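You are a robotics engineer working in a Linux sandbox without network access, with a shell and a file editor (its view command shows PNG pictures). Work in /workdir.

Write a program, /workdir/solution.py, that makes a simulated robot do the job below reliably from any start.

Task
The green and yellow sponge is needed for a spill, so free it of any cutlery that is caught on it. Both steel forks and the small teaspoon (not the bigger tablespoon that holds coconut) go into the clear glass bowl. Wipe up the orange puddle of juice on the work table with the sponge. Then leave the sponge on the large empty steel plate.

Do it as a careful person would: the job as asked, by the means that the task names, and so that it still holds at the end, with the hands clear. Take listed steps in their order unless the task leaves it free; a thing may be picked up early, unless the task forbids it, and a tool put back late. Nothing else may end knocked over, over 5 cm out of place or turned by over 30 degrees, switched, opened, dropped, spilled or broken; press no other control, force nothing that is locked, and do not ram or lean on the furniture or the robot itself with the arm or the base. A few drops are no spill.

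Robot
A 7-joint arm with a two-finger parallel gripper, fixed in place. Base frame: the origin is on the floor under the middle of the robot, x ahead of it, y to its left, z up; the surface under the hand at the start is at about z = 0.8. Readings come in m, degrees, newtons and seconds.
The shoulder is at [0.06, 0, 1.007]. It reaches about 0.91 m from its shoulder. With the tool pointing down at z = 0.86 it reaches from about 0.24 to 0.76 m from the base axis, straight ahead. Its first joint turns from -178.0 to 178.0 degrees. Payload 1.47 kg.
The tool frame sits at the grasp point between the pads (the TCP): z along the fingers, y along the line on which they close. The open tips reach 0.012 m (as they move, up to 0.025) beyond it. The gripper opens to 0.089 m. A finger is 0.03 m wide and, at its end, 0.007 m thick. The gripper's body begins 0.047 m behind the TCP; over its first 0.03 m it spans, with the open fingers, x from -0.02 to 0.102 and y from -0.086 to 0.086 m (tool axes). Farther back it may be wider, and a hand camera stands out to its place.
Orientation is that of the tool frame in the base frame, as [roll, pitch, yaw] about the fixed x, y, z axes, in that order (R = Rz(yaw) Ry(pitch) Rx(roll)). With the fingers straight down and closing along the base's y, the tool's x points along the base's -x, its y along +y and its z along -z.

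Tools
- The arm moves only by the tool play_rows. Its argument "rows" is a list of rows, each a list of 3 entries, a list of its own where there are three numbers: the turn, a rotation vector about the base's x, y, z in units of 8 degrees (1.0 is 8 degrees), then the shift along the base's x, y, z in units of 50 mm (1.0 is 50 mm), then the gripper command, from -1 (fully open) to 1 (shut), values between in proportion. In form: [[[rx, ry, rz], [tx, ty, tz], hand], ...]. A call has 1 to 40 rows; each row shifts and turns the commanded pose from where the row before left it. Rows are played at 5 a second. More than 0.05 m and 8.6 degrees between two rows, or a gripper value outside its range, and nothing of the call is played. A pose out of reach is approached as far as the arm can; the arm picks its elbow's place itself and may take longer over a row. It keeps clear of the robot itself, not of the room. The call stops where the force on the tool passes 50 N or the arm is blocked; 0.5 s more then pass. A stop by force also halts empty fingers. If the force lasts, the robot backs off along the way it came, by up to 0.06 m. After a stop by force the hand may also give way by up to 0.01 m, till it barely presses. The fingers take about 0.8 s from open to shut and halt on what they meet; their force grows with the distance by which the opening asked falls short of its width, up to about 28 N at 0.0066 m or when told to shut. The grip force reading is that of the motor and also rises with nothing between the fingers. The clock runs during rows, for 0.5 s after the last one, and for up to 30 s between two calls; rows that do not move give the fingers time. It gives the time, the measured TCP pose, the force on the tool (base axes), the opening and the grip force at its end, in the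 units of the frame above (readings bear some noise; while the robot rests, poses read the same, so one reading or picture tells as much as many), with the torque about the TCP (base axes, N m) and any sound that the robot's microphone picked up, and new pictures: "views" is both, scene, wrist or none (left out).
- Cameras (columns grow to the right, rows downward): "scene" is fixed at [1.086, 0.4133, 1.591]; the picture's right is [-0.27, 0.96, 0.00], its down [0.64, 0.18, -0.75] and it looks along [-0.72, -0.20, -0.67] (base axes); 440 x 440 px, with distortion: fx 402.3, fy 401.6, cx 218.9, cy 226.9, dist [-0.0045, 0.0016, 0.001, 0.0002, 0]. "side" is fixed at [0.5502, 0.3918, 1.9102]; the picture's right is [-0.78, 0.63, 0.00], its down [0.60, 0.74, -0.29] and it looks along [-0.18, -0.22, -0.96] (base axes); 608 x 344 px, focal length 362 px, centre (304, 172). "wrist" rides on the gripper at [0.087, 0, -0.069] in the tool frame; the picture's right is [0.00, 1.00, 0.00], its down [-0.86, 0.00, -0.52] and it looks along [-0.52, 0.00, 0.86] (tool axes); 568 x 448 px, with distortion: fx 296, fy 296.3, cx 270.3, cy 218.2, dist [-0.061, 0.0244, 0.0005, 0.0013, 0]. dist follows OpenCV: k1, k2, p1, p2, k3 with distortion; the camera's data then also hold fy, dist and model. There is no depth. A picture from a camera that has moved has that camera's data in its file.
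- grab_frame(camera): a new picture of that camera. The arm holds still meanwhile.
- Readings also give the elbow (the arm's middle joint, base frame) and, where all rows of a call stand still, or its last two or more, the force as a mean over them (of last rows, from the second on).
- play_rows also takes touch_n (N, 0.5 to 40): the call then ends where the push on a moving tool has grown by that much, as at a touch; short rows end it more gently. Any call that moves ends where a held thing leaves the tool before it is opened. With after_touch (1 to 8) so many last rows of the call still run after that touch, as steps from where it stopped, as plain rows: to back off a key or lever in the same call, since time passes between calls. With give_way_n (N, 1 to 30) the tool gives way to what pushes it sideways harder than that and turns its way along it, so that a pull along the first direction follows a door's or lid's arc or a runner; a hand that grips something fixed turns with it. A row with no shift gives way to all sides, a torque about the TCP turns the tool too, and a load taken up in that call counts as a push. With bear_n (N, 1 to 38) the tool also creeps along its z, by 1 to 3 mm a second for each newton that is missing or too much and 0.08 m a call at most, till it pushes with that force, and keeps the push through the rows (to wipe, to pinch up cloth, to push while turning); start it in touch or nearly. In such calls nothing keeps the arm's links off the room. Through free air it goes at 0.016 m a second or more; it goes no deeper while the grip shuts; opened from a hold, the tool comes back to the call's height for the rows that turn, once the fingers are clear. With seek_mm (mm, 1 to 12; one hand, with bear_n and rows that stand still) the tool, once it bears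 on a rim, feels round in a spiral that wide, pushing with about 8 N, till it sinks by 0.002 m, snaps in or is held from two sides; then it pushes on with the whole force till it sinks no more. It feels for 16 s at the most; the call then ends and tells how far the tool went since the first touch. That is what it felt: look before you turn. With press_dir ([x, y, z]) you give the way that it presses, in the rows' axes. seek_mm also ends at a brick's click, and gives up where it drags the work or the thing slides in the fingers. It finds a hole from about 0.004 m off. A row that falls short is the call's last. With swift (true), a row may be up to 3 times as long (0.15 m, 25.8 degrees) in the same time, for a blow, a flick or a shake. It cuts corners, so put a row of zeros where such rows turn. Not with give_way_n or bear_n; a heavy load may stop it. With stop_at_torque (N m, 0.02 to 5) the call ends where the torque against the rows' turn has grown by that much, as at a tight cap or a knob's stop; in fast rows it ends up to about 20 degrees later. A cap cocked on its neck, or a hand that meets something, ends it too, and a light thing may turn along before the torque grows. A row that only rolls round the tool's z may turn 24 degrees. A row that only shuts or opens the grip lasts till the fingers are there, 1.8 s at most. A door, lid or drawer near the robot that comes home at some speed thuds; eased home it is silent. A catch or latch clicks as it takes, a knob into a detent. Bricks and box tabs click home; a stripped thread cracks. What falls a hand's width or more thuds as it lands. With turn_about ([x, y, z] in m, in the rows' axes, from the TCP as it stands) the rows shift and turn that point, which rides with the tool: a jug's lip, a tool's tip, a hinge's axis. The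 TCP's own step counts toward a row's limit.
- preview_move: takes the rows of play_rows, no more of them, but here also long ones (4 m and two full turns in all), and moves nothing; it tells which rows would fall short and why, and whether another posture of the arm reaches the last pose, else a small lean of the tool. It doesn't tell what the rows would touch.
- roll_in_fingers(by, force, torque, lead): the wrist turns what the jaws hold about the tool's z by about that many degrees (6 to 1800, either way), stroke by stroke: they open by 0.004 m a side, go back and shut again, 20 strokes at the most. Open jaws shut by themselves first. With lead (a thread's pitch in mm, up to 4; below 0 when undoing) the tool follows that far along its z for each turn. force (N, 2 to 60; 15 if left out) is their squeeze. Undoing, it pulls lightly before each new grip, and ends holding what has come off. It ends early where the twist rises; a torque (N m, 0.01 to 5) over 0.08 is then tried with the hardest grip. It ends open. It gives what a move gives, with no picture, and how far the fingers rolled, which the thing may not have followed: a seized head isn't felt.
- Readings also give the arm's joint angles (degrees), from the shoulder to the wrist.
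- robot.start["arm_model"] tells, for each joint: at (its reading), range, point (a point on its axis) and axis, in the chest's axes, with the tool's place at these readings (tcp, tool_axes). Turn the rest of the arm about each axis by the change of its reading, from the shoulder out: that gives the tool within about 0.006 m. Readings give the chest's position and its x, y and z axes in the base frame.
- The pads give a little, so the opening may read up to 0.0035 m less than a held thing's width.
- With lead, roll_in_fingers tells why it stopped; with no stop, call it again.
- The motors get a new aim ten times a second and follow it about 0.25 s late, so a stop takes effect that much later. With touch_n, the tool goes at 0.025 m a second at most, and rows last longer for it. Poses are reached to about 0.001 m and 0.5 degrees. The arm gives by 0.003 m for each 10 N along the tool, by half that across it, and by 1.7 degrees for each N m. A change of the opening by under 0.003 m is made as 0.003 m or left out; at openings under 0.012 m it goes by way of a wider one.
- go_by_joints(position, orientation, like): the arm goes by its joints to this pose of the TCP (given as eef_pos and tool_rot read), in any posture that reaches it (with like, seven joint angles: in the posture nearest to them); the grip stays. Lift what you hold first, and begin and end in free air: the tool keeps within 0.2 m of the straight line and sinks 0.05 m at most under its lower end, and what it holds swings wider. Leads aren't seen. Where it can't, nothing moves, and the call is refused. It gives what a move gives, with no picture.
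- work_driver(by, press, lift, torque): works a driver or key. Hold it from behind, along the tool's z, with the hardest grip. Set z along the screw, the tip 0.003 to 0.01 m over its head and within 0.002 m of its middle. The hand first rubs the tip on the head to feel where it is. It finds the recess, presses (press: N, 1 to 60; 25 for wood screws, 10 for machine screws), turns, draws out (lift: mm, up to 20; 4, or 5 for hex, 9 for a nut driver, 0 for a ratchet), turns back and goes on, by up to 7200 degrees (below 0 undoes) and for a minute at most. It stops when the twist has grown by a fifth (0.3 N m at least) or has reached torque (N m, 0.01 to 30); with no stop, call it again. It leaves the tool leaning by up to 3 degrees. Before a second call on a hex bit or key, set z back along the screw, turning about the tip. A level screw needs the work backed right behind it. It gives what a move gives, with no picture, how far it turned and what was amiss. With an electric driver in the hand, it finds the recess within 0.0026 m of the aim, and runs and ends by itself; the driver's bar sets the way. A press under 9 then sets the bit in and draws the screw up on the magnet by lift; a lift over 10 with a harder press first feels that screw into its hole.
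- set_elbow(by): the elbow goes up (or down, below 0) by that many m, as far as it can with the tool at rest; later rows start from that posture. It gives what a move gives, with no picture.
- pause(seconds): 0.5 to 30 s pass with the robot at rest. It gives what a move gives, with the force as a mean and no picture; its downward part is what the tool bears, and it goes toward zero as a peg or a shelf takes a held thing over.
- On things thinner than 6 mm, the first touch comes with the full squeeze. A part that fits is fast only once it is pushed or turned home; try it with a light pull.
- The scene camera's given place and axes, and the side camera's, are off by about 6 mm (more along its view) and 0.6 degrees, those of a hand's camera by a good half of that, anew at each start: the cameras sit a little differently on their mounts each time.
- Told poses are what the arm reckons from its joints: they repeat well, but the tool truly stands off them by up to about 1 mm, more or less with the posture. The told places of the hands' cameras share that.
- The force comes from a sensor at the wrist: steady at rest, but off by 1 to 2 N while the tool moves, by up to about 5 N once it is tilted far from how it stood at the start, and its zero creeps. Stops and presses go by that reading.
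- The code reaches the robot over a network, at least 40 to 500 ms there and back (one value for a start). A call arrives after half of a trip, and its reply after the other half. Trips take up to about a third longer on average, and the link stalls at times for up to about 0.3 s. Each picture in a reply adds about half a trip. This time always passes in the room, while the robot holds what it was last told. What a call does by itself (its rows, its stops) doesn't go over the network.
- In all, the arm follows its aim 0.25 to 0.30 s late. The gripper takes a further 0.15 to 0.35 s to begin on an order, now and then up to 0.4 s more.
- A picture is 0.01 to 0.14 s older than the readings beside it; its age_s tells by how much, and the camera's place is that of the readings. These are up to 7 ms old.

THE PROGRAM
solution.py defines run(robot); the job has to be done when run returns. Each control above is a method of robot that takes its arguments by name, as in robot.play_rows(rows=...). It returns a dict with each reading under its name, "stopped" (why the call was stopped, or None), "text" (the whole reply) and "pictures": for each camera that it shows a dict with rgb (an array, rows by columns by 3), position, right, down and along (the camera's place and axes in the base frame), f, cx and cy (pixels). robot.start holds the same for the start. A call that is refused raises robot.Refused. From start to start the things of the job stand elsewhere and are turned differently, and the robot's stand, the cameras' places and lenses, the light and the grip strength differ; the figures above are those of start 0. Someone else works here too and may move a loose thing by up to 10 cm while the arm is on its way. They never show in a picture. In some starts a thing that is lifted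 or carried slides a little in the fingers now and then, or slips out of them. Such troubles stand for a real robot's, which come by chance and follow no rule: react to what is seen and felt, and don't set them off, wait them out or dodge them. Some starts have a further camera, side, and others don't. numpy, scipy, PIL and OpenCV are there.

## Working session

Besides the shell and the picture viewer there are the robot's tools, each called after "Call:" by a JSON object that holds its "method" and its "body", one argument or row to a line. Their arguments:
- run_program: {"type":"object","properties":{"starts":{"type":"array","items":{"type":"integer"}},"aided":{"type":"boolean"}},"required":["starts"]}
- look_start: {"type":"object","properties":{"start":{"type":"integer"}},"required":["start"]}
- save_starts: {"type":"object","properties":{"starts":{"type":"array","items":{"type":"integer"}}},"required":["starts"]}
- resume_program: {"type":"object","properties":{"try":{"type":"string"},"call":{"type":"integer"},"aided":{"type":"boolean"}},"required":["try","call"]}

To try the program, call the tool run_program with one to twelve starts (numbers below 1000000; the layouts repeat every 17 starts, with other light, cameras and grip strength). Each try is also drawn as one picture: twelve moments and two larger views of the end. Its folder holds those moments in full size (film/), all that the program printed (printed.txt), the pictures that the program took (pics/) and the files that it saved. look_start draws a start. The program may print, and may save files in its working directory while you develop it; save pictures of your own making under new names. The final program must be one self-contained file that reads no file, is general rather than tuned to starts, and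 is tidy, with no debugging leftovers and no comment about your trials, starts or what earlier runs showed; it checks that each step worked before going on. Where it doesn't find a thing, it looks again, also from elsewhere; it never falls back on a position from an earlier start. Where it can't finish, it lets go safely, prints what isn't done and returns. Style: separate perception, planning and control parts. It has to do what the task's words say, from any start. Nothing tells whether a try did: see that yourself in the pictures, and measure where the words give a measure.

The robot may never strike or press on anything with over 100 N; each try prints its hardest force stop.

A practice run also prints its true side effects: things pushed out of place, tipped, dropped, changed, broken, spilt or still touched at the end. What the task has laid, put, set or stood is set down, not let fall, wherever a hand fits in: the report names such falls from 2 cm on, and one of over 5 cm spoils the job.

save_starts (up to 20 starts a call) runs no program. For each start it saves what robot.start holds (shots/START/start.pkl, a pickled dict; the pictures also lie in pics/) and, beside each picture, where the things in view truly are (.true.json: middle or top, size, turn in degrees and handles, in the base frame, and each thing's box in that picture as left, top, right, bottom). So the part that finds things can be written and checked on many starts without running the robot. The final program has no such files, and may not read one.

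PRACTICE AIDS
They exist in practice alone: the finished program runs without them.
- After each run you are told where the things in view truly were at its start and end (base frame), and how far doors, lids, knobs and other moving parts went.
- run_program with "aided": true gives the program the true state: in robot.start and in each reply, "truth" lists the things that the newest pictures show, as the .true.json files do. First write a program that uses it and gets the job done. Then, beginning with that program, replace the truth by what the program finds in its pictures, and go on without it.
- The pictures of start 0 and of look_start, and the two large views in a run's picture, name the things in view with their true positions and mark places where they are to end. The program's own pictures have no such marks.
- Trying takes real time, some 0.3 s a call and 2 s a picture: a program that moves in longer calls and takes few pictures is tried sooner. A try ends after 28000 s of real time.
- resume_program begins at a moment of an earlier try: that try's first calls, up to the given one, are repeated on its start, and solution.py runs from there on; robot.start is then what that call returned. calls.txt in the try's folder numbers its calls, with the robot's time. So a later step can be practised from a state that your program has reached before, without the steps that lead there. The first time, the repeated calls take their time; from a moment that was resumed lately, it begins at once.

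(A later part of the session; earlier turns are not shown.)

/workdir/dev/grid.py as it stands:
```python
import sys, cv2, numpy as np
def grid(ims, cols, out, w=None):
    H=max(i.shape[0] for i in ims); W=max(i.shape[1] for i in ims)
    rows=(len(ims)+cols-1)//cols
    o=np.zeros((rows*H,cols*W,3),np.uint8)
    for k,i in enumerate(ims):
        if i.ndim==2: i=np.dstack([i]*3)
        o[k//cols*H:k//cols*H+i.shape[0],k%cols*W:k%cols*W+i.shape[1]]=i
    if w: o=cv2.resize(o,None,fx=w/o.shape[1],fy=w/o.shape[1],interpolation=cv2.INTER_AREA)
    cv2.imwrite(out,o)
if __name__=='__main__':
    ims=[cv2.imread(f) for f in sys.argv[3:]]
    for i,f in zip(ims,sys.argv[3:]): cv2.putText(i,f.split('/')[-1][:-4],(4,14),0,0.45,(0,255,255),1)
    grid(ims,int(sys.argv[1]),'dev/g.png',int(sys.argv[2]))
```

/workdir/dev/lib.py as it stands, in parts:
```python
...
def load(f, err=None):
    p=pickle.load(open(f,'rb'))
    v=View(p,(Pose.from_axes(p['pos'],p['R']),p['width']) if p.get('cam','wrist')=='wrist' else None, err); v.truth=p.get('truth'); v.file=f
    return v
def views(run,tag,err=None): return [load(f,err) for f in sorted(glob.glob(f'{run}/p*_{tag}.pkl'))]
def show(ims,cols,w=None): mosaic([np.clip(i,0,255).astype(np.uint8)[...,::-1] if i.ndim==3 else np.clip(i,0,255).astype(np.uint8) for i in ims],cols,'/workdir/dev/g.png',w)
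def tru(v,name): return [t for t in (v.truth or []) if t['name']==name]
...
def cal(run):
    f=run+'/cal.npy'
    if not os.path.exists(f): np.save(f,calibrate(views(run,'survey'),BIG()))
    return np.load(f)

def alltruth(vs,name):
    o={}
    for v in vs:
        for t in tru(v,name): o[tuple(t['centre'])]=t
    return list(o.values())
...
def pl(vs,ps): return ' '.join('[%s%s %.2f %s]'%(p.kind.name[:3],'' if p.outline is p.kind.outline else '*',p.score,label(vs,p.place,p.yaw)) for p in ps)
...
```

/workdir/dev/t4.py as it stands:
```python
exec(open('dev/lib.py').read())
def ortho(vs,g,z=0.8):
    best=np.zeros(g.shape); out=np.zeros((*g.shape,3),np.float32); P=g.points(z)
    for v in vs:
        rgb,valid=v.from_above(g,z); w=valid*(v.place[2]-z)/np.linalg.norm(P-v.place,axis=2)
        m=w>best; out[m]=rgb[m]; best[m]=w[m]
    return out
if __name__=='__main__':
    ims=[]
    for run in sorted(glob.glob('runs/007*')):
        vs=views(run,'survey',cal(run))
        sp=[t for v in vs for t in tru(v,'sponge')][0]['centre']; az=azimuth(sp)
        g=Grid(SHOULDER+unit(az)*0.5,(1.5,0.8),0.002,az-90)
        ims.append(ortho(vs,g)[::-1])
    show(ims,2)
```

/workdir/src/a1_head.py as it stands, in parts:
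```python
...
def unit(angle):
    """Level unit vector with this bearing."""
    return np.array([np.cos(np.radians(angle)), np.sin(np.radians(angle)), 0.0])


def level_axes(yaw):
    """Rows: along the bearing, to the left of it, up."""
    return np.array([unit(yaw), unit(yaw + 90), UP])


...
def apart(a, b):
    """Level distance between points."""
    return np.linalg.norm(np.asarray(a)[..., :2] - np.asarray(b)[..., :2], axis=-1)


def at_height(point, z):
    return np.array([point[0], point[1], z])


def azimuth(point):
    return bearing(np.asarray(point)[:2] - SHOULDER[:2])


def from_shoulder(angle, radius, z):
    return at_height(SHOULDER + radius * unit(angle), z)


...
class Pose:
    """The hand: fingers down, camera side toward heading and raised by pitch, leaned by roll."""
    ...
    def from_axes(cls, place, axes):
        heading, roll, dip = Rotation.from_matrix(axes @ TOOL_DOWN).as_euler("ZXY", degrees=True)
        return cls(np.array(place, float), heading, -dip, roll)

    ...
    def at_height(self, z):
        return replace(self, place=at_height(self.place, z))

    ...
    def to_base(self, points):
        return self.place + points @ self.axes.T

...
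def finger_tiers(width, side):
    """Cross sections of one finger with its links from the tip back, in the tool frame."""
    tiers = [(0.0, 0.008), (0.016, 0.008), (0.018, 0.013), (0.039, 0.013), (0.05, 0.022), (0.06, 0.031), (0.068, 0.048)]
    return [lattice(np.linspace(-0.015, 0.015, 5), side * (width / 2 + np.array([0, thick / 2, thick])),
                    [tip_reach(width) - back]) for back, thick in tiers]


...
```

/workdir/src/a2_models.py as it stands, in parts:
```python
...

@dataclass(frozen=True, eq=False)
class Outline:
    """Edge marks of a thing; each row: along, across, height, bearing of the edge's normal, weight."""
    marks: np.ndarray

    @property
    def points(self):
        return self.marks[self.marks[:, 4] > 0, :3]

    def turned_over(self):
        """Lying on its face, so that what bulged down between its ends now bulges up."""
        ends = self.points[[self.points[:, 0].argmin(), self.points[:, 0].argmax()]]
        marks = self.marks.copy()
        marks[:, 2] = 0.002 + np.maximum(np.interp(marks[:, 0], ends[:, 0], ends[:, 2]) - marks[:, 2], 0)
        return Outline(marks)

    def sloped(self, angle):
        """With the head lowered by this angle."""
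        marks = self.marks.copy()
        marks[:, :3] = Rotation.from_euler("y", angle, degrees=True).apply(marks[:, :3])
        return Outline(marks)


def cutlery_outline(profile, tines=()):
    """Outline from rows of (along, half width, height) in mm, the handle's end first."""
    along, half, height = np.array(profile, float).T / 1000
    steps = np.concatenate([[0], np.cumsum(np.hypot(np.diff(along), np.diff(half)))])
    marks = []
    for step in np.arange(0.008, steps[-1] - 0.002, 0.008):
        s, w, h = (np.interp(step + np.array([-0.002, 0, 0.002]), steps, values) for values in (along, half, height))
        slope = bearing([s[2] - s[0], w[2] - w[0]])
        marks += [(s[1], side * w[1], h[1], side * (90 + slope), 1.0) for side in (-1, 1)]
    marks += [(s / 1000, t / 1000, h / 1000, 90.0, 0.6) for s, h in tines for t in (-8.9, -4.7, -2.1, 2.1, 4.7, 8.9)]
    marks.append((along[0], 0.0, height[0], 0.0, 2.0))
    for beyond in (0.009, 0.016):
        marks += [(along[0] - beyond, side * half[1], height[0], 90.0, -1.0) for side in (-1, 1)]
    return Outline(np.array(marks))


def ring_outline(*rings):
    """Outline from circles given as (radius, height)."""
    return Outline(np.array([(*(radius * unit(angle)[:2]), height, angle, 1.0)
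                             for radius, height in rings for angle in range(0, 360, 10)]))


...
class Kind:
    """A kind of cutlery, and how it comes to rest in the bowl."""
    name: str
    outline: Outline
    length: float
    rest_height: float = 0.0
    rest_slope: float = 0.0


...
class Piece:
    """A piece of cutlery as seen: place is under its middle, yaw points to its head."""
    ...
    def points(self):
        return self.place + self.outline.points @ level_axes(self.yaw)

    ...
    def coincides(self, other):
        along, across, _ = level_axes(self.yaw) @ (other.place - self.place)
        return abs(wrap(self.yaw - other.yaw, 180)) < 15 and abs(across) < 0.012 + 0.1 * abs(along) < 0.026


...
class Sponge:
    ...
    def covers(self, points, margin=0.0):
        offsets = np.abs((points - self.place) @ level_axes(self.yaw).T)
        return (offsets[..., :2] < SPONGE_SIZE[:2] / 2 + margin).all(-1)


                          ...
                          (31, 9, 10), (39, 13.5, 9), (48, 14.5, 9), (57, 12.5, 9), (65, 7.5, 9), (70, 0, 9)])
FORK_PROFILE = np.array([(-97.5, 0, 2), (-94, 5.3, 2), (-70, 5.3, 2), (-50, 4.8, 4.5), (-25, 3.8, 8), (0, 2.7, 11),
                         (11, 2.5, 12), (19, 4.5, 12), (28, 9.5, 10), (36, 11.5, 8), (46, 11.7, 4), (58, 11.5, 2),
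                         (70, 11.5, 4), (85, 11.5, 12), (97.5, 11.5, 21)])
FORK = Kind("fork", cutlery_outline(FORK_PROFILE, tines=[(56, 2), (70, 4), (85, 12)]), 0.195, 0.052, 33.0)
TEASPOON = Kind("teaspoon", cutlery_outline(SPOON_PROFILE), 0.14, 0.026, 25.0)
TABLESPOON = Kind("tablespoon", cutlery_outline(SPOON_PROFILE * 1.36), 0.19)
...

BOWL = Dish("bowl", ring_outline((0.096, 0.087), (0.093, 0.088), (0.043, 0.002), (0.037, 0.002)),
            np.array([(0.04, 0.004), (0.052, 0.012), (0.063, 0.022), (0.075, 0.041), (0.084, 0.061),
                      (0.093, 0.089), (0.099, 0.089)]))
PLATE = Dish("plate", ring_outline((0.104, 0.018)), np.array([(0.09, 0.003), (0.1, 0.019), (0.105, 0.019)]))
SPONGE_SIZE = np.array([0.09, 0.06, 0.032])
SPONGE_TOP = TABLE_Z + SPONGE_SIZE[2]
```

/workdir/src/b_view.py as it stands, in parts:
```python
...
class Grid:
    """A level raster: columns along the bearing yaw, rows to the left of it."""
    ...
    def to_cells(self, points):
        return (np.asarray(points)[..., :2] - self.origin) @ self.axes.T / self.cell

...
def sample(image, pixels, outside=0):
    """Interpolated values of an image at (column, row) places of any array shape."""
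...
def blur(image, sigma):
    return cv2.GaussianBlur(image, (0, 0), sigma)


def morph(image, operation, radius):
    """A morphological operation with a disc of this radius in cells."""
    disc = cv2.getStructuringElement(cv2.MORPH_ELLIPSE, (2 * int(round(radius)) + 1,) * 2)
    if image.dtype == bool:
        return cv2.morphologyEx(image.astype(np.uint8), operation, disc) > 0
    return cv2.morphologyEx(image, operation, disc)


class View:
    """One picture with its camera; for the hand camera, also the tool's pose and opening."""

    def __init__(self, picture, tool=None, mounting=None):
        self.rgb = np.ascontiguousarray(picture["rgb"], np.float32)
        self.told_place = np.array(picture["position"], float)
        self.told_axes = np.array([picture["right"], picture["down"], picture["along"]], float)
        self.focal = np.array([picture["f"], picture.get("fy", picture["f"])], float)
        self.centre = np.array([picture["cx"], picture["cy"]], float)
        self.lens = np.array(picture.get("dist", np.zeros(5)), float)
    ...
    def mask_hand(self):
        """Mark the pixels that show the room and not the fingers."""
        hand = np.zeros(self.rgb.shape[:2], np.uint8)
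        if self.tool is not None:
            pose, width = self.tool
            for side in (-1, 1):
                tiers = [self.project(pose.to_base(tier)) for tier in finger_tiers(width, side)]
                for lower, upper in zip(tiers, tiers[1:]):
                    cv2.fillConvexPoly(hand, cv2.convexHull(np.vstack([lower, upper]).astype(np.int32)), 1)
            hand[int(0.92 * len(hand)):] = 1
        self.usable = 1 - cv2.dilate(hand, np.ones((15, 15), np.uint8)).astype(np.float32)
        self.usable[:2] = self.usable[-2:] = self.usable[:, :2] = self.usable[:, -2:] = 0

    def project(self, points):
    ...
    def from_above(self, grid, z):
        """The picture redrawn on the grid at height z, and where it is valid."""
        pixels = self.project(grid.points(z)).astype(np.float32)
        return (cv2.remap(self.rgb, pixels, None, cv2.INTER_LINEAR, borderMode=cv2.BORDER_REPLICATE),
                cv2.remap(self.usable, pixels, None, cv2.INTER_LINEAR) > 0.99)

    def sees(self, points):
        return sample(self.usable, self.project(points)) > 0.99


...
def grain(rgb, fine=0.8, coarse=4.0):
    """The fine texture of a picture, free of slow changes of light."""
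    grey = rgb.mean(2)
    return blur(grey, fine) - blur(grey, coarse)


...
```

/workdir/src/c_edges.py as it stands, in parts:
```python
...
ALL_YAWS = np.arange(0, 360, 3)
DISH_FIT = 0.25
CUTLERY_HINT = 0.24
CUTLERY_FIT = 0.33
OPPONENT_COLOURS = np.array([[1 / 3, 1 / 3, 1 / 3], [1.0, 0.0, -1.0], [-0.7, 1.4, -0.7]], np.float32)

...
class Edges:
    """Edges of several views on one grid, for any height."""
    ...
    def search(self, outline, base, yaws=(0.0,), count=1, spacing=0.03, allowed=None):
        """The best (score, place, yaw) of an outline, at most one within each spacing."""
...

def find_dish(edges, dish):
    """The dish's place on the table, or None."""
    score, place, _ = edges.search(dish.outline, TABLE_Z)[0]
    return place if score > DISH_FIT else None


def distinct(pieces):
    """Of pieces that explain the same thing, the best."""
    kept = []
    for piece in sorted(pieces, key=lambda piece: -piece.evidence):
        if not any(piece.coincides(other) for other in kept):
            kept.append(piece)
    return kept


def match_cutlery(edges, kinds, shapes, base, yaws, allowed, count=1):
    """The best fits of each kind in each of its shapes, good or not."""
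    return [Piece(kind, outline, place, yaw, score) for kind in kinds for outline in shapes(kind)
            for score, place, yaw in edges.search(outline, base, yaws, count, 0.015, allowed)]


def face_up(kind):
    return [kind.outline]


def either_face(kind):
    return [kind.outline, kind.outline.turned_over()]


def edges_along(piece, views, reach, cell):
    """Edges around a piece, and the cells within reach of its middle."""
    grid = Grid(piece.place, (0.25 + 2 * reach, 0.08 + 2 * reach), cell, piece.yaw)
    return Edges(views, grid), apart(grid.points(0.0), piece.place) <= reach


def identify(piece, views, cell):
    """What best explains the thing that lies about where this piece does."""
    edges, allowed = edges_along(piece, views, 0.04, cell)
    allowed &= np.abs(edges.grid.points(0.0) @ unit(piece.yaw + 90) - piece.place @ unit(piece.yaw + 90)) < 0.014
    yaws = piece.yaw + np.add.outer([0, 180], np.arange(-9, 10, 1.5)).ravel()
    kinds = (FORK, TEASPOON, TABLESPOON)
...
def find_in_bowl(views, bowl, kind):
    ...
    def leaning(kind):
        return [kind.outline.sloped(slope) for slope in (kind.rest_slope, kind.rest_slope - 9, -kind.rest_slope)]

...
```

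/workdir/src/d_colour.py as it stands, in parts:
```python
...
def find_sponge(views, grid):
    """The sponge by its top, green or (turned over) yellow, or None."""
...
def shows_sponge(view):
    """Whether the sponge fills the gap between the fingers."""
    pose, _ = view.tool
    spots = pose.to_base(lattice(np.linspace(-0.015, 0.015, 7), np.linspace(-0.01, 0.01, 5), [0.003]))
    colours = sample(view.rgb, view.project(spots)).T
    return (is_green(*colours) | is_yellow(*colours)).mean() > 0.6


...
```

```bash
cd /workdir; python3 - <<'E'
s=open('src/a2_models.py').read()
a=s.index("FORK_PROFILE ="); b=s.index("FORK = Kind")
s=s[:a]+'''FORK_PROFILE = np.array([(-97.5, 0, 2), (-95, 5.4, 2), (-75, 5.4, 2), (-45, 4.9, 5), (-25, 3.8, 8), (-5, 2.9, 10),
                         (10, 2.6, 11), (16, 3.2, 11), (28, 7.7, 9), (36, 11, 7), (46, 12.3, 3.5), (58, 12, 1),
                         (70, 12, 3), (85, 11.5, 10), (97.5, 11, 20)])
'''+s[b:]
s=s.replace("tines=[(56, 2), (70, 4), (85, 12)]","tines=[(56, 1), (70, 3), (85, 10)]")
s=s.replace('''    def sloped(self, angle):
        """With the head lowered by this angle."""
        marks = self.marks.copy()
        marks[:, :3] = Rotation.from_euler("y", angle, degrees=True).apply(marks[:, :3])
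        return Outline(marks)
''','''    def leaned(self, slope=0.0, roll=0.0):
        """With the head lowered by slope, and rolled about its length."""
        marks, pivot = self.marks.copy(), 0.008 * UP
        marks[:, :3] = Rotation.from_euler("xy", [roll, slope], degrees=True).apply(marks[:, :3] - pivot) + pivot
        return Outline(marks)
''')
s=s.replace('''    @property
    def evidence(self):''','''    def spot(self, along):
        """The middle of its cross section this far toward the head."""
        near = np.abs(self.outline.points[:, 0] - along) < 0.009
        return self.place + np.array([along, *self.outline.points[near, 1:].mean(0)]) @ level_axes(self.yaw)

    @property
    def evidence(self):''')
s=s.replace("ring_outline((0.096, 0.087), (0.093, 0.088), (0.043, 0.002), (0.037, 0.002))","ring_outline((0.096, 0.085), (0.0935, 0.089), (0.0435, 0.003), (0.037, 0.003))")
s=s.replace("ring_outline((0.104, 0.018))","ring_outline((0.104, 0.019))")
open('src/a2_models.py','w').write(s)

s=open('src/b_view.py').read()
s=s.replace('''    """One picture with its camera; for the hand camera, also the tool's pose and opening."""''','''    """One picture with its camera; for the hand camera, tool is (pose, opening, points of what is held)."""''')
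s=s.replace('''not the fingers."""''','''not the fingers or what they hold."""''')
s=s.replace('''            pose, width = self.tool
            for side in (-1, 1):
                tiers = [self.project(pose.to_base(tier)) for tier in finger_tiers(width, side)]
                for lower, upper in zip(tiers, tiers[1:]):
                    cv2.fillConvexPoly(hand, cv2.convexHull(np.vstack([lower, upper]).astype(np.int32)), 1)
''','''            pose, width, held = self.tool
            fingers = [finger_tiers(width, side) for side in (-1, 1)]
            parts = [np.vstack(pair) for tiers in fingers for pair in zip(tiers, tiers[1:])]
            for part in parts + ([] if held is None else [held]):
                cv2.fillConvexPoly(hand, cv2.convexHull(self.project(pose.to_base(part)).astype(np.int32)), 1)
''')
open('src/b_view.py','w').write(s)

s=open('src/d_colour.py').read()
s=s.replace('''    pose, _ = view.tool
    spots = pose.to_base(''','''    spots = view.tool[0].to_base(''')
open('src/d_colour.py','w').write(s)

s=open('src/c_edges.py').read()
a=s.index("def find_dish")
s=s[:a]+'''def find_dish(edges, dish):
    """The dish's place on the table, or None."""
    score, place, _ = edges.search(dish.outline, TABLE_Z)[0]
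    seen = np.any([view.sees(place + dish.outline.points) for view in edges.views], axis=0).mean()
    return place if score > DISH_FIT * max(seen, 0.5) else None


def face_up(kind):
    return [kind.outline]


def any_way_up(kind):
    """The shapes of a piece that may have tumbled."""
    return [kind.outline, kind.outline.turned_over(), *(kind.outline.leaned(roll=r) for r in (-135, -50, 50, 135))]


def leaning(kind):
    """The shapes of a piece at rest in the bowl, head down or up."""
    return [kind.outline.leaned(slope) for slope in (kind.rest_slope, kind.rest_slope - 9, -kind.rest_slope)]


def match_cutlery(edges, kind, shapes, base, yaws, allowed, count=1):
    """The best fits of each shape of a kind, good or not."""
    return [Piece(kind, outline, place, yaw, score) for outline in shapes(kind)
            for score, place, yaw in edges.search(outline, base, yaws, count, 0.015, allowed)]


def best_of(pieces):
    return max(pieces, key=lambda piece: piece.evidence)


def refit(piece, views, reach, turn, shapes=None, cell=0.001):
    """The best fit of this kind of piece within reach and turn of where it is thought to lie."""
    grid = Grid(piece.place, (0.25 + 2 * reach, 0.08 + 2 * reach), cell, piece.yaw)
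    offsets = np.abs((grid.points(piece.place[2]) - piece.place) @ level_axes(piece.yaw).T)
    allowed = (offsets[..., 0] <= reach) & (offsets[..., 1] <= min(reach, 0.014))
    return best_of(match_cutlery(Edges(views, grid), piece.kind, shapes or (lambda kind: [piece.outline]),
                                 piece.place[2], piece.yaw + np.linspace(-turn, turn, 13), allowed))


def is_tablespoon(piece, views):
    """Whether the big spoon, either way round, explains this piece better."""
    rival = best_of([refit(replace(piece, kind=TABLESPOON, yaw=piece.yaw + turn), views, 0.04, 6, face_up, 0.0015)
                     for turn in (0, 180)])
    return rival.score > TABLESPOON_FIT and rival.evidence > piece.evidence


def assign(candidates, wanted, taken=()):
    """For the wanted kinds, the best candidates that explain different things."""
    kept, wanted = [], list(wanted)
    for piece in sorted(candidates, key=lambda piece: -piece.evidence):
        if piece.kind in wanted and not any(piece.coincides(other) for other in (*taken, *kept)):
            kept.append(piece)
            wanted.remove(piece.kind)
    return kept


def find_cutlery(edges, wanted, shapes, sponge, bowl):
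    """The wanted pieces, as far as they lie within reach on the table or on the sponge."""
    table = edges.grid.points(TABLE_Z)
    allowed = (apart(table, SHOULDER) > 0.15) & (apart(table, SHOULDER) < 0.87)
    if bowl is not None:
        allowed &= apart(table, bowl) > 0.06
    supports = [(edges, TABLE_Z, allowed)]
    if sponge is not None:
        allowed &= ~sponge.covers(table)
        top = Edges(edges.views, Grid(sponge.place, (0.33, 0.33), 0.0015))
        supports.append((top, SPONGE_TOP - 0.004, sponge.covers(top.grid.points(SPONGE_TOP), 0.014)))
    hints = [piece for kind in dict.fromkeys(wanted) for support, base, cells in supports
             for piece in match_cutlery(support, kind, shapes, base, ALL_YAWS, cells, 4) if piece.score > CUTLERY_HINT]
    hints = [piece for kind in dict.fromkeys(wanted) for piece in assign(hints, [kind] * 5)]
    pieces = [refit(piece, edges.views, 0.006, 3, cell=0.0015) for piece in hints]
    return assign([piece for piece in pieces
                   if piece.score > piece.kind.least_fit and not is_tablespoon(piece, edges.views)], wanted)


def find_in_bowl(views, bowl, kind, stowed):
    """The best fit of one more piece of this kind in the bowl, or None."""
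    edges = Edges(views, Grid(bowl, (0.3, 0.3), 0.0015))
    allowed = apart(edges.grid.points(0.0), bowl) < 0.05
    fits = match_cutlery(edges, kind, leaning, TABLE_Z + kind.rest_height, ALL_YAWS, allowed, 3)
    return next(iter(assign([piece for piece in fits if piece.score > kind.least_fit], [kind], stowed)), None)

'''
s=s.replace("DISH_FIT = 0.25\nCUTLERY_HINT = 0.24\nCUTLERY_FIT = 0.33\n","DISH_FIT = 0.27\nCUTLERY_HINT = 0.2\nTABLESPOON_FIT = 0.38\n")
open('src/c_edges.py','w').write(s)
s=open('src/a2_models.py').read()
s=s.replace('''    """A kind of cutlery, and how it comes to rest in the bowl."""''','''    """A kind of cutlery, how well its outline must fit, and how it comes to rest in the bowl."""''')
s=s.replace("    length: float\n","    length: float\n    least_fit: float = 0.0\n")
s=s.replace("0.195, 0.052, 33.0)","0.195, 0.27, 0.052, 33.0)").replace("0.14, 0.026, 25.0)","0.14, 0.42, 0.026, 25.0)")
s=s.replace('FORK = Kind("fork", cutlery_outline(FORK_PROFILE, tines=[(56, 1), (70, 3), (85, 10)]), 0.195,','FORK = Kind("fork", cutlery_outline(FORK_PROFILE, tines=[(56, 1), (70, 3), (85, 10)]), 0.195,')
open('src/a2_models.py','w').write(s)
s=open('dev/lib.py').read()
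s=s.replace("(Pose.from_axes(p['pos'],p['R']),p['width'])","(Pose.from_axes(p['pos'],p['R']),p['width'],p.get('held'))")
open('dev/lib.py','w').write(s)
E
cat > src/e_terrain.py <<'E'

# ======================================================================================
# Perception: what stands in the hand's way
# ======================================================================================

def table_evidence(views, grid):
    """For each view, the cells where it shows the bare table, and those where something hides it."""
    shots = [view.from_above(grid, TABLE_Z) for view in views]
    slopes = [np.gradient(grain(rgb, 0.9, 5.0))[::-1] for rgb, _ in shots]
    valid = [morph(valid, cv2.MORPH_ERODE, 4) for _, valid in shots]
    best = np.full((len(views), *grid.shape), -np.inf, np.float32)
    for i, j in itertools.combinations(range(len(views)), 2):
        shared, baseline = valid[i] & valid[j], grid.axes @ (views[j].place - views[i].place)[:2]
        if shared.any() and np.linalg.norm(baseline) > 0.06:
            du, dv = (baseline / np.linalg.norm(baseline)).tolist()
            a, b = (np.tanh((slopes[k][0] * du + slopes[k][1] * dv) / 2) for k in (i, j))
            likeness = blur(a * b, 3.5) / np.sqrt(blur(a * a, 3.5) * blur(b * b, 3.5) + 1e-4)
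            best[[i, j]] = np.maximum(best[[i, j]], np.where(shared, likeness, -np.inf))
    bare = np.array([morph(layer > 0.55, cv2.MORPH_OPEN, 3) for layer in best])
    table = np.zeros(grid.shape, np.uint8)
    if bare.any():
        cv2.fillConvexPoly(table, cv2.convexHull(cv2.findNonZero(bare.any(0).astype(np.uint8))), 1)
    return bare, ~bare & np.isfinite(best) & (table > 0)


class Terrain:
    """The heights of all that stands around a place."""

    def __init__(self, centre):
        self.centre = centre
        self.grid = Grid(centre, (0.48, 0.48), 0.003)
        self.points = self.grid.points(TABLE_Z)
        self.heights = np.full(self.grid.shape, TABLE_Z, np.float32)
        self.widened = {}

    def carve(self, views):
        """Take as solid what hides the table in two views and is seen through in none."""
        table = Grid(self.centre, (0.8, 0.8), 0.002)
        bare, hidden = (layers.astype(np.float32) for layers in table_evidence(views, table))
        for z in TABLE_Z + np.arange(0.01, 0.19, 0.01):
            votes = np.zeros(self.grid.shape, np.float32)
            for view, view_bare, view_hidden in zip(views, bare, hidden):
                stretch = (view.place[2] - TABLE_Z) / (view.place[2] - z)
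                cells = table.to_cells(view.place + (self.points - view.place) * stretch)
                votes += sample(view_hidden - 100 * view_bare, cells)
            self.heights[morph(votes > 1.5, cv2.MORPH_OPEN, 1)] = z

    def distance_to(self, points):
        away = np.ones(self.grid.shape, np.uint8)
        for cell in np.rint(self.grid.to_cells(points)).astype(int).tolist():
            cv2.circle(away, cell, 0, 0)
        return cv2.distanceTransform(away, cv2.DIST_L2, 5) * self.grid.cell

    def clear(self, points, margin):
        """Forget what was carved around a thing that is known to be low."""
        self.heights[self.distance_to(points) < margin] = TABLE_Z

    def put_dish(self, dish, place):
        radius = apart(self.points, place)
        self.heights[radius < dish.radius + 0.015] = TABLE_Z
        self.heights[radius < dish.radius] = TABLE_Z + np.interp(radius[radius < dish.radius], *dish.face.T)

    def put_sponge(self, sponge):
        self.heights[sponge.covers(self.points, 0.02)] = TABLE_Z
        self.heights[sponge.covers(self.points)] = SPONGE_TOP

    def put_piece(self, points):
        """Add a piece of cutlery by the points of its outline."""
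        for point, cell in zip(points, np.rint(self.grid.to_cells(points)).astype(int).tolist()):
            spot = cv2.circle(np.zeros(self.grid.shape, np.uint8), cell, 2, 1, -1) > 0
            self.heights[spot] = np.maximum(self.heights[spot], point[2] + 0.004)

    def intrusion(self, points, margin=0.0):
        """How deep the deepest of these points (last but one axis) lies in things widened by the margin."""
        if margin not in self.widened:
            self.widened[margin] = morph(self.heights, cv2.MORPH_DILATE, margin / self.grid.cell)
        return (sample(self.widened[margin], self.grid.to_cells(points), TABLE_Z) - points[..., 2]).max(-1)

E
cat > dev/t12.py <<'E'
exec(open('dev/lib.py').read())
exec(open('dev/t4.py').read().split("if __name__")[0].split('\n',1)[1])
ims=[]
for run in sorted(glob.glob('runs/007*')):
    err=cal(run); vs=views(run,'survey',err); f=min(alltruth(vs,'fork'),key=lambda t:t['centre'][2]); c=np.array(f['centre'])
    hv=[v for v in views(run,'hover',err) if apart(v.tool[0].place,c)<0.03 and v.tool[0].place[2]<1.01][:1]
    row=[]
    for V in(vs,vs+hv):
        t=time.time(); T=Terrain(c); T.carve(V); row.append(cv2.applyColorMap(np.clip((T.heights-0.8)/0.18*255,0,255).astype(np.uint8),cv2.COLORMAP_TURBO)[...,::-1])
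    ims+=[cv2.resize(np.float32(i),None,fx=1.7,fy=1.7) for i in [ortho(vs,T.grid)]+row]
print(time.time()-t)
show(ims,6)
run='runs/007_start9'; err=cal(run); v=load(f'{run}/p014_hover.pkl',err); t=time.time()
E=Edges([v],Grid(v.tool[0].place,(0.45,0.45),0.0015)); s=find_sponge([v],E.grid); print(s)
print(pl([v],find_cutlery(E,[FORK,TEASPOON],any_way_up,s,None)),time.time()-t)
E
python3 dev/t12.py
```

```text
0.5586733818054199
Sponge(place=array([0.3737, 0.031 , 0.832 ]), yaw=88, bare=np.float32(0.7797063))
[tea* 0.77 teas:-0,1/2] [for* 0.53 -] 11.09867238998413
```

View /workdir/dev/g.png

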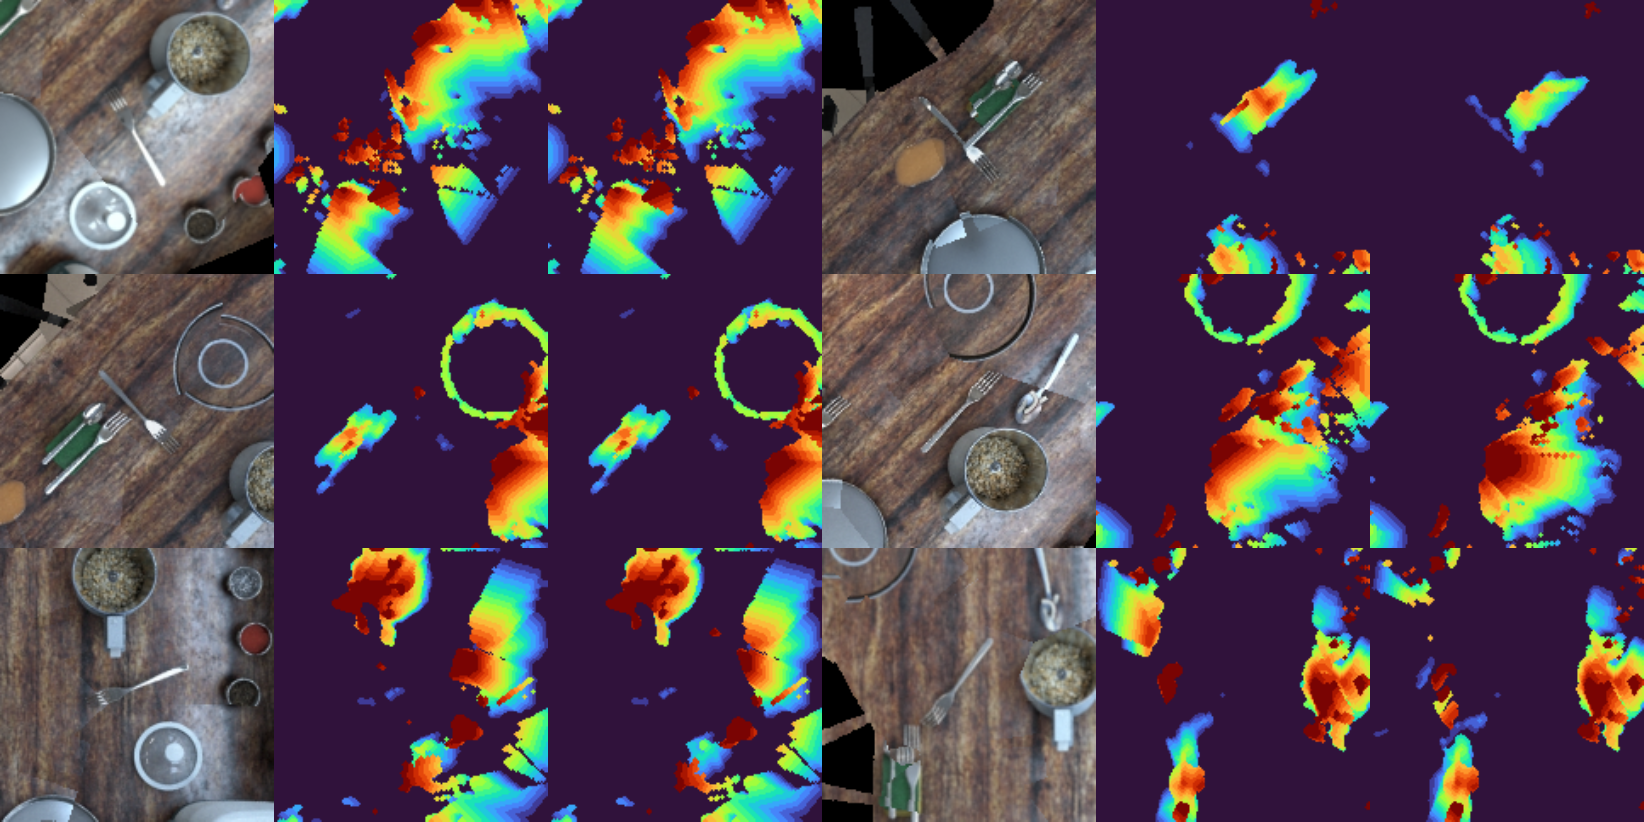

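```bash
cd /workdir; cat >> dev/lib.py <<'E'
def ortho(vs,g,z=0.8):
    best=np.zeros(g.shape); out=np.zeros((*g.shape,3),np.float32); P=g.points(z)
    for v in vs:
        rgb,valid=v.from_above(g,z); w=valid*(v.place[2]-z)/np.linalg.norm(P-v.place,axis=2)
        m=w>best; out[m]=rgb[m]; best[m]=w[m]
    return out
def draw(v,ps):
    im=v.rgb.copy()
    for p,col in zip(ps,[(255,0,0),(0,255,0),(0,120,255),(255,255,0),(255,0,255)]*3):
        for c in v.project(p.points): cv2.circle(im,tuple(c.round().astype(int)),1,col,-1)
    return im
E
cat > dev/t13.py <<'E'
exec(open('dev/lib.py').read())
run='runs/007_start9'; err=cal(run); v=load(f'{run}/p014_hover.pkl',err); t=time.time()
E=Edges([v],Grid(v.tool[0].place,(0.45,0.45),0.0015)); s=find_sponge([v],E.grid)
ps=find_cutlery(E,[FORK,TEASPOON],any_way_up,s,None); print([(p.place.round(3),p.yaw,p.score) for p in ps], [t['centre'] for t in tru(v,'fork')])
t=min(tru(v,'fork'),key=lambda t:apart(t['centre'],v.tool[0].place))
p=Piece(FORK,FORK.outline,at_height(t['centre'],0.826),t['yaw'],1)
rs=[refit(p,[v],0.02,12,lambda k:[k.outline.leaned(roll=r)],0.0015) for r in range(-180,180,30)]; print([round(r.score,2) for r in rs])
show([draw(v,ps),draw(v,[best_of(rs)])],2)
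E
python3 dev/t13.py
```

```text
[(array([0.379, 0.022, 0.828]), 259.5, 0.7686585187911987), (array([ 0.222, -0.044,  0.8  ]), 278.5, 0.5337133407592773)] [[0.401, 0.008, 0.833], [0.47, -0.157, 0.811]]
[0.03, 0.09, 0.29, 0.45, 0.32, 0.24, 0.09, 0.15, 0.34, 0.44, 0.23, 0.1]
```

View /workdir/dev/g.png

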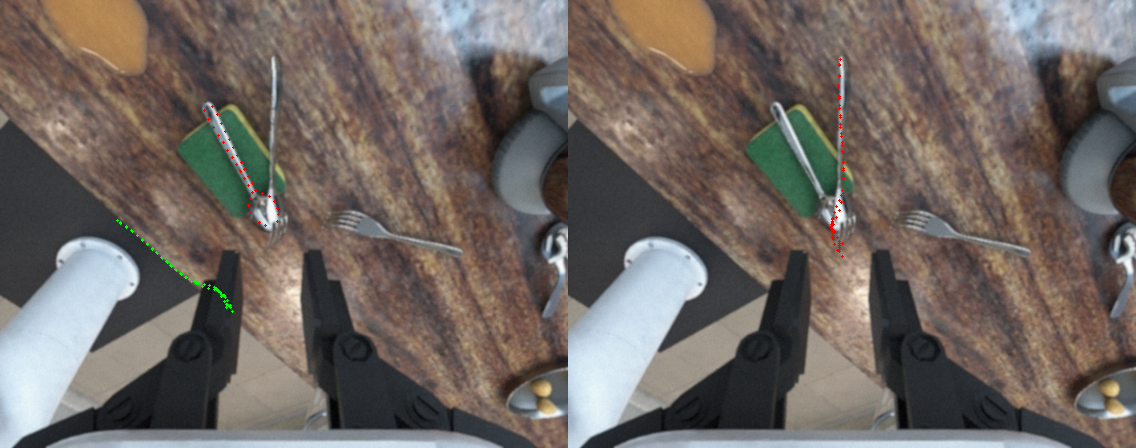

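```bash
cd /workdir; python3 - <<'E'
s=open('src/a2_models.py').read()
a=s.index("    def leaned"); b=s.index("def cutlery_outline")
s=s[:a]+'''    def sloped(self, angle):
        """With the head lowered by this angle."""
        marks, pivot = self.marks.copy(), 0.008 * UP
        marks[:, :3] = Rotation.from_euler("y", angle, degrees=True).apply(marks[:, :3] - pivot) + pivot
        return Outline(marks)

    def on_its_side(self, side):
        """Rolled half over to one side (1 or -1): narrower, and its bends show from above."""
        marks = self.marks.copy()
        marks[:, 1] = 0.72 * marks[:, 1] + side * 0.7 * (marks[:, 2] - 0.006)
        marks[:, 2] = 0.008
        return Outline(marks)


'''+s[b:]
open('src/a2_models.py','w').write(s)
s=open('src/c_edges.py').read()
s=s.replace("*(kind.outline.leaned(roll=r) for r in (-135, -50, 50, 135))]","kind.outline.on_its_side(1), kind.outline.on_its_side(-1)]").replace("kind.outline.leaned(slope)","kind.outline.sloped(slope)")
s=s.replace('''def is_tablespoon''','''def stands_out(piece, views):
    """By how many grey levels the handle differs from both its sides; a mere edge gives none."""
    line = np.array([piece.spot(along) for along in np.linspace(-0.42, 0.05, 16) * piece.kind.length])
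    sides = line + np.multiply.outer([-0.011, -0.002, 0.0, 0.002, 0.011], unit(piece.yaw + 90))[:, None]
    view = min(views, key=lambda view: apart(view.place, piece.place) - view.sees(line).mean())
    left, *middle, right = sample(view.rgb, view.project(sides)) @ OPPONENT_COLOURS.T
    detour = np.linalg.norm(middle - left, axis=-1) + np.linalg.norm(middle - right, axis=-1)
    return np.median(detour.max(0) - np.linalg.norm(left - right, axis=-1)) / 2


def is_tablespoon''')
open('src/c_edges.py','w').write(s)
E
cat > dev/t13.py <<'E'
exec(open('dev/lib.py').read())
run='runs/007_start9'; err=cal(run); v=load(f'{run}/p014_hover.pkl',err); t=time.time()
E=Edges([v],Grid(v.tool[0].place,(0.45,0.45),0.0015)); s=find_sponge([v],E.grid)
t=min(tru(v,'fork'),key=lambda t:apart(t['centre'],v.tool[0].place))
for base in(0.81,0.82,0.83):
  for sl in(-10,0,10):
    p=Piece(FORK,FORK.outline,at_height(t['centre'],base),t['yaw']-3,1)
    rs=[refit(p,[v],0.03,6,lambda k:[o.sloped(sl)],0.001) for o in any_way_up(FORK)]; print(base,sl,[(round(r.score,2),round(stands_out(r,[v]))) for r in rs])
    if base==0.83 and sl==0: R=best_of(rs)
ps=assign(match_cutlery(E,FORK,any_way_up,0.8,ALL_YAWS,None,5),[FORK]*8); print([(round(r.score,2),round(stands_out(r,[v]))) for r in ps])
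show([draw(v,ps),draw(v,[R])],2)
E
python3 dev/t13.py
```

```text
0.81 -10 [(0.13, 57), (0.08, 65), (0.25, 76), (0.33, 75)]
0.81 0 [(0.11, 61), (0.1, 58), (0.26, 72), (0.25, 67)]
0.81 10 [(0.1, 62), (0.13, 69), (0.32, 73), (0.3, 66)]
0.82 -10 [(0.08, 58), (0.11, 71), (0.23, 82), (0.31, 62)]
0.82 0 [(0.08, 60), (0.09, 54), (0.21, 48), (0.3, 57)]
0.82 10 [(0.07, 9), (0.1, 60), (0.31, 72), (0.28, 49)]
0.83 -10 [(0.05, 72), (0.05, 41), (0.19, 66), (0.31, 62)]
0.83 0 [(0.08, 61), (0.04, 51), (0.18, 68), (0.36, 61)]
0.83 10 [(0.08, 11), (0.09, 41), (0.25, 61), (0.29, 54)]
[(0.35, 116), (0.29, 57), (0.28, 49), (0.27, 19), (0.27, 31)]
```

View /workdir/dev/g.png

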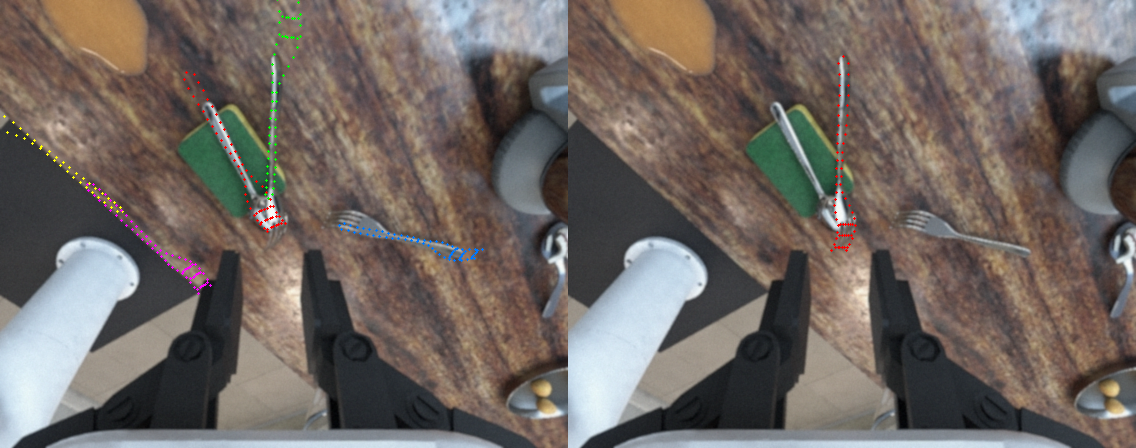

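```bash
cd /workdir; python3 - <<'E'
s=open('src/a2_models.py').read()
s=s.replace('''narrower, and its bends show from above."""
        marks = self.marks.copy()
''','''narrower, its bends showing, its tines not."""
        marks = self.marks[self.marks[:, 4] != TINE_WEIGHT]
''')
s=s.replace("90.0, 0.6) for s, h in tines for t in (-8.9, -4.7, -2.1, 2.1, 4.7, 8.9)]","90.0, TINE_WEIGHT)\n              for s, h in tines for t in (-8.9, -4.7, -2.1, 2.1, 4.7, 8.9)]")
s=s.replace("@dataclass(frozen=True, eq=False)\nclass Outline","TINE_WEIGHT = 0.6\n\n\n@dataclass(frozen=True, eq=False)\nclass Outline")
open('src/a2_models.py','w').write(s)
s=open('src/c_edges.py').read()
s=s.replace("np.median(detour.max(0) - np.linalg.norm(left - right, axis=-1)) / 2","np.median(detour.max(0) / 2 - np.linalg.norm(left - right, axis=-1))")
s=s.replace('''"""By how many grey levels the handle differs from both its sides; a mere edge gives none."""''','''"""By how many grey levels the handle differs more from its two sides than they do from each other."""''')
s=s.replace('''def assign(''','''def is_credible(piece, views):
    return piece.score > piece.kind.least_fit and stands_out(piece, views) > 4 and not is_tablespoon(piece, views)


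def assign(''')
s=s.replace('''    return assign([piece for piece in pieces
                   if piece.score > piece.kind.least_fit and not is_tablespoon(piece, edges.views)], wanted)
''','''    return assign([piece for piece in pieces if is_credible(piece, edges.views)], wanted)
''')
open('src/c_edges.py','w').write(s)
E
cat > dev/t7.py <<'E'
exec(open('dev/lib.py').read())
_c=is_credible
def is_credible(p,vs):
    r=_c(p,vs)
    if p.score>p.kind.least_fit: print('     ',pl(vs,[p]),round(stands_out(p,vs)),r)
    return r
run='runs/007_start9'; err=cal(run); v=load(f'{run}/p014_hover.pkl',err)
E=Edges([v],Grid(v.tool[0].place,(0.45,0.45),0.0015)); s=find_sponge([v],E.grid)
print(pl([v],find_cutlery(E,[FORK,FORK,TEASPOON],any_way_up,s,None)))
for run in sorted(glob.glob(sys.argv[1])):
    err=cal(run); vs=views(run,'survey',err); t=time.time()
    T=alltruth(vs,'sponge')[0]; az=azimuth(T['centre'])
    g=Grid(from_shoulder(az,0.52,0),(0.85,1.5),0.002,az); E=Edges(vs,g)
    b=find_dish(E,BOWL); s=find_sponge(vs,g)
    print(run,pl(vs,find_cutlery(E,(FORK,FORK,TEASPOON),face_up,s,b)),round(time.time()-t))
E
python3 dev/t7.py 'runs/007_start[189]'
```

```text
      [for* 0.46 teas:-27,-1/-178] 104 True
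      [for* 0.45 fork:2,4/0] 37 True
      [for* 0.33 fork:-23,-1/-178] 24 True
      [for* 0.33 -] -5 False
      [for 0.27 -] 12 True
      [tea* 0.77 teas:-0,1/2] 128 True
      [tea* 0.73 fork:-24,5/2] 73 True
      [tea* 0.55 fork:1,4/36] 10 True
      [tea* 0.48 fork:-48,-3/-180] 45 True
      [tea* 0.47 -] -19 False
[tea* 0.77 teas:-0,1/2] [for* 0.45 fork:2,4/0] [for* 0.33 fork:-23,-1/-178]
      [for 0.57 fork:2,-1/0] 118 True
      [for 0.54 fork:-0,1/0] 80 True
      [tea 0.78 teas:-2,1/1] 95 True
      [tea 0.51 fork:-1,-0/-2] 112 False
runs/007_start1 [tea 0.78 teas:-2,1/1] [for 0.57 fork:2,-1/0] [for 0.54 fork:-0,1/0] 35
      [for 0.62 fork:0,-1/0] 49 True
      [for 0.64 fork:2,0/0] 140 True
      [for 0.34 tabl:-5,1/-180] 59 False
      [tea 0.82 teas:-1,-0/2] 62 True
      [tea 0.52 fork:-1,0/0] 143 True
      [tea 0.43 tabl:-10,-3/-175] 41 False
      [tea 0.45 fork:-1,1/2] 57 False
runs/007_start8 [tea 0.82 teas:-1,-0/2] [for 0.64 fork:2,0/0] [for 0.62 fork:0,-1/0] 39
      [for 0.52 fork:2,-1/0] 22 True
      [for 0.48 fork:-1,1/0] 71 True
      [for 0.33 tabl:1,-1/-180] 72 False
      [tea 0.80 teas:2,-0/2] 63 True
runs/007_start9 [tea 0.80 teas:2,-0/2] [for 0.52 fork:2,-1/0] [for 0.48 fork:-1,1/0] 32
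```

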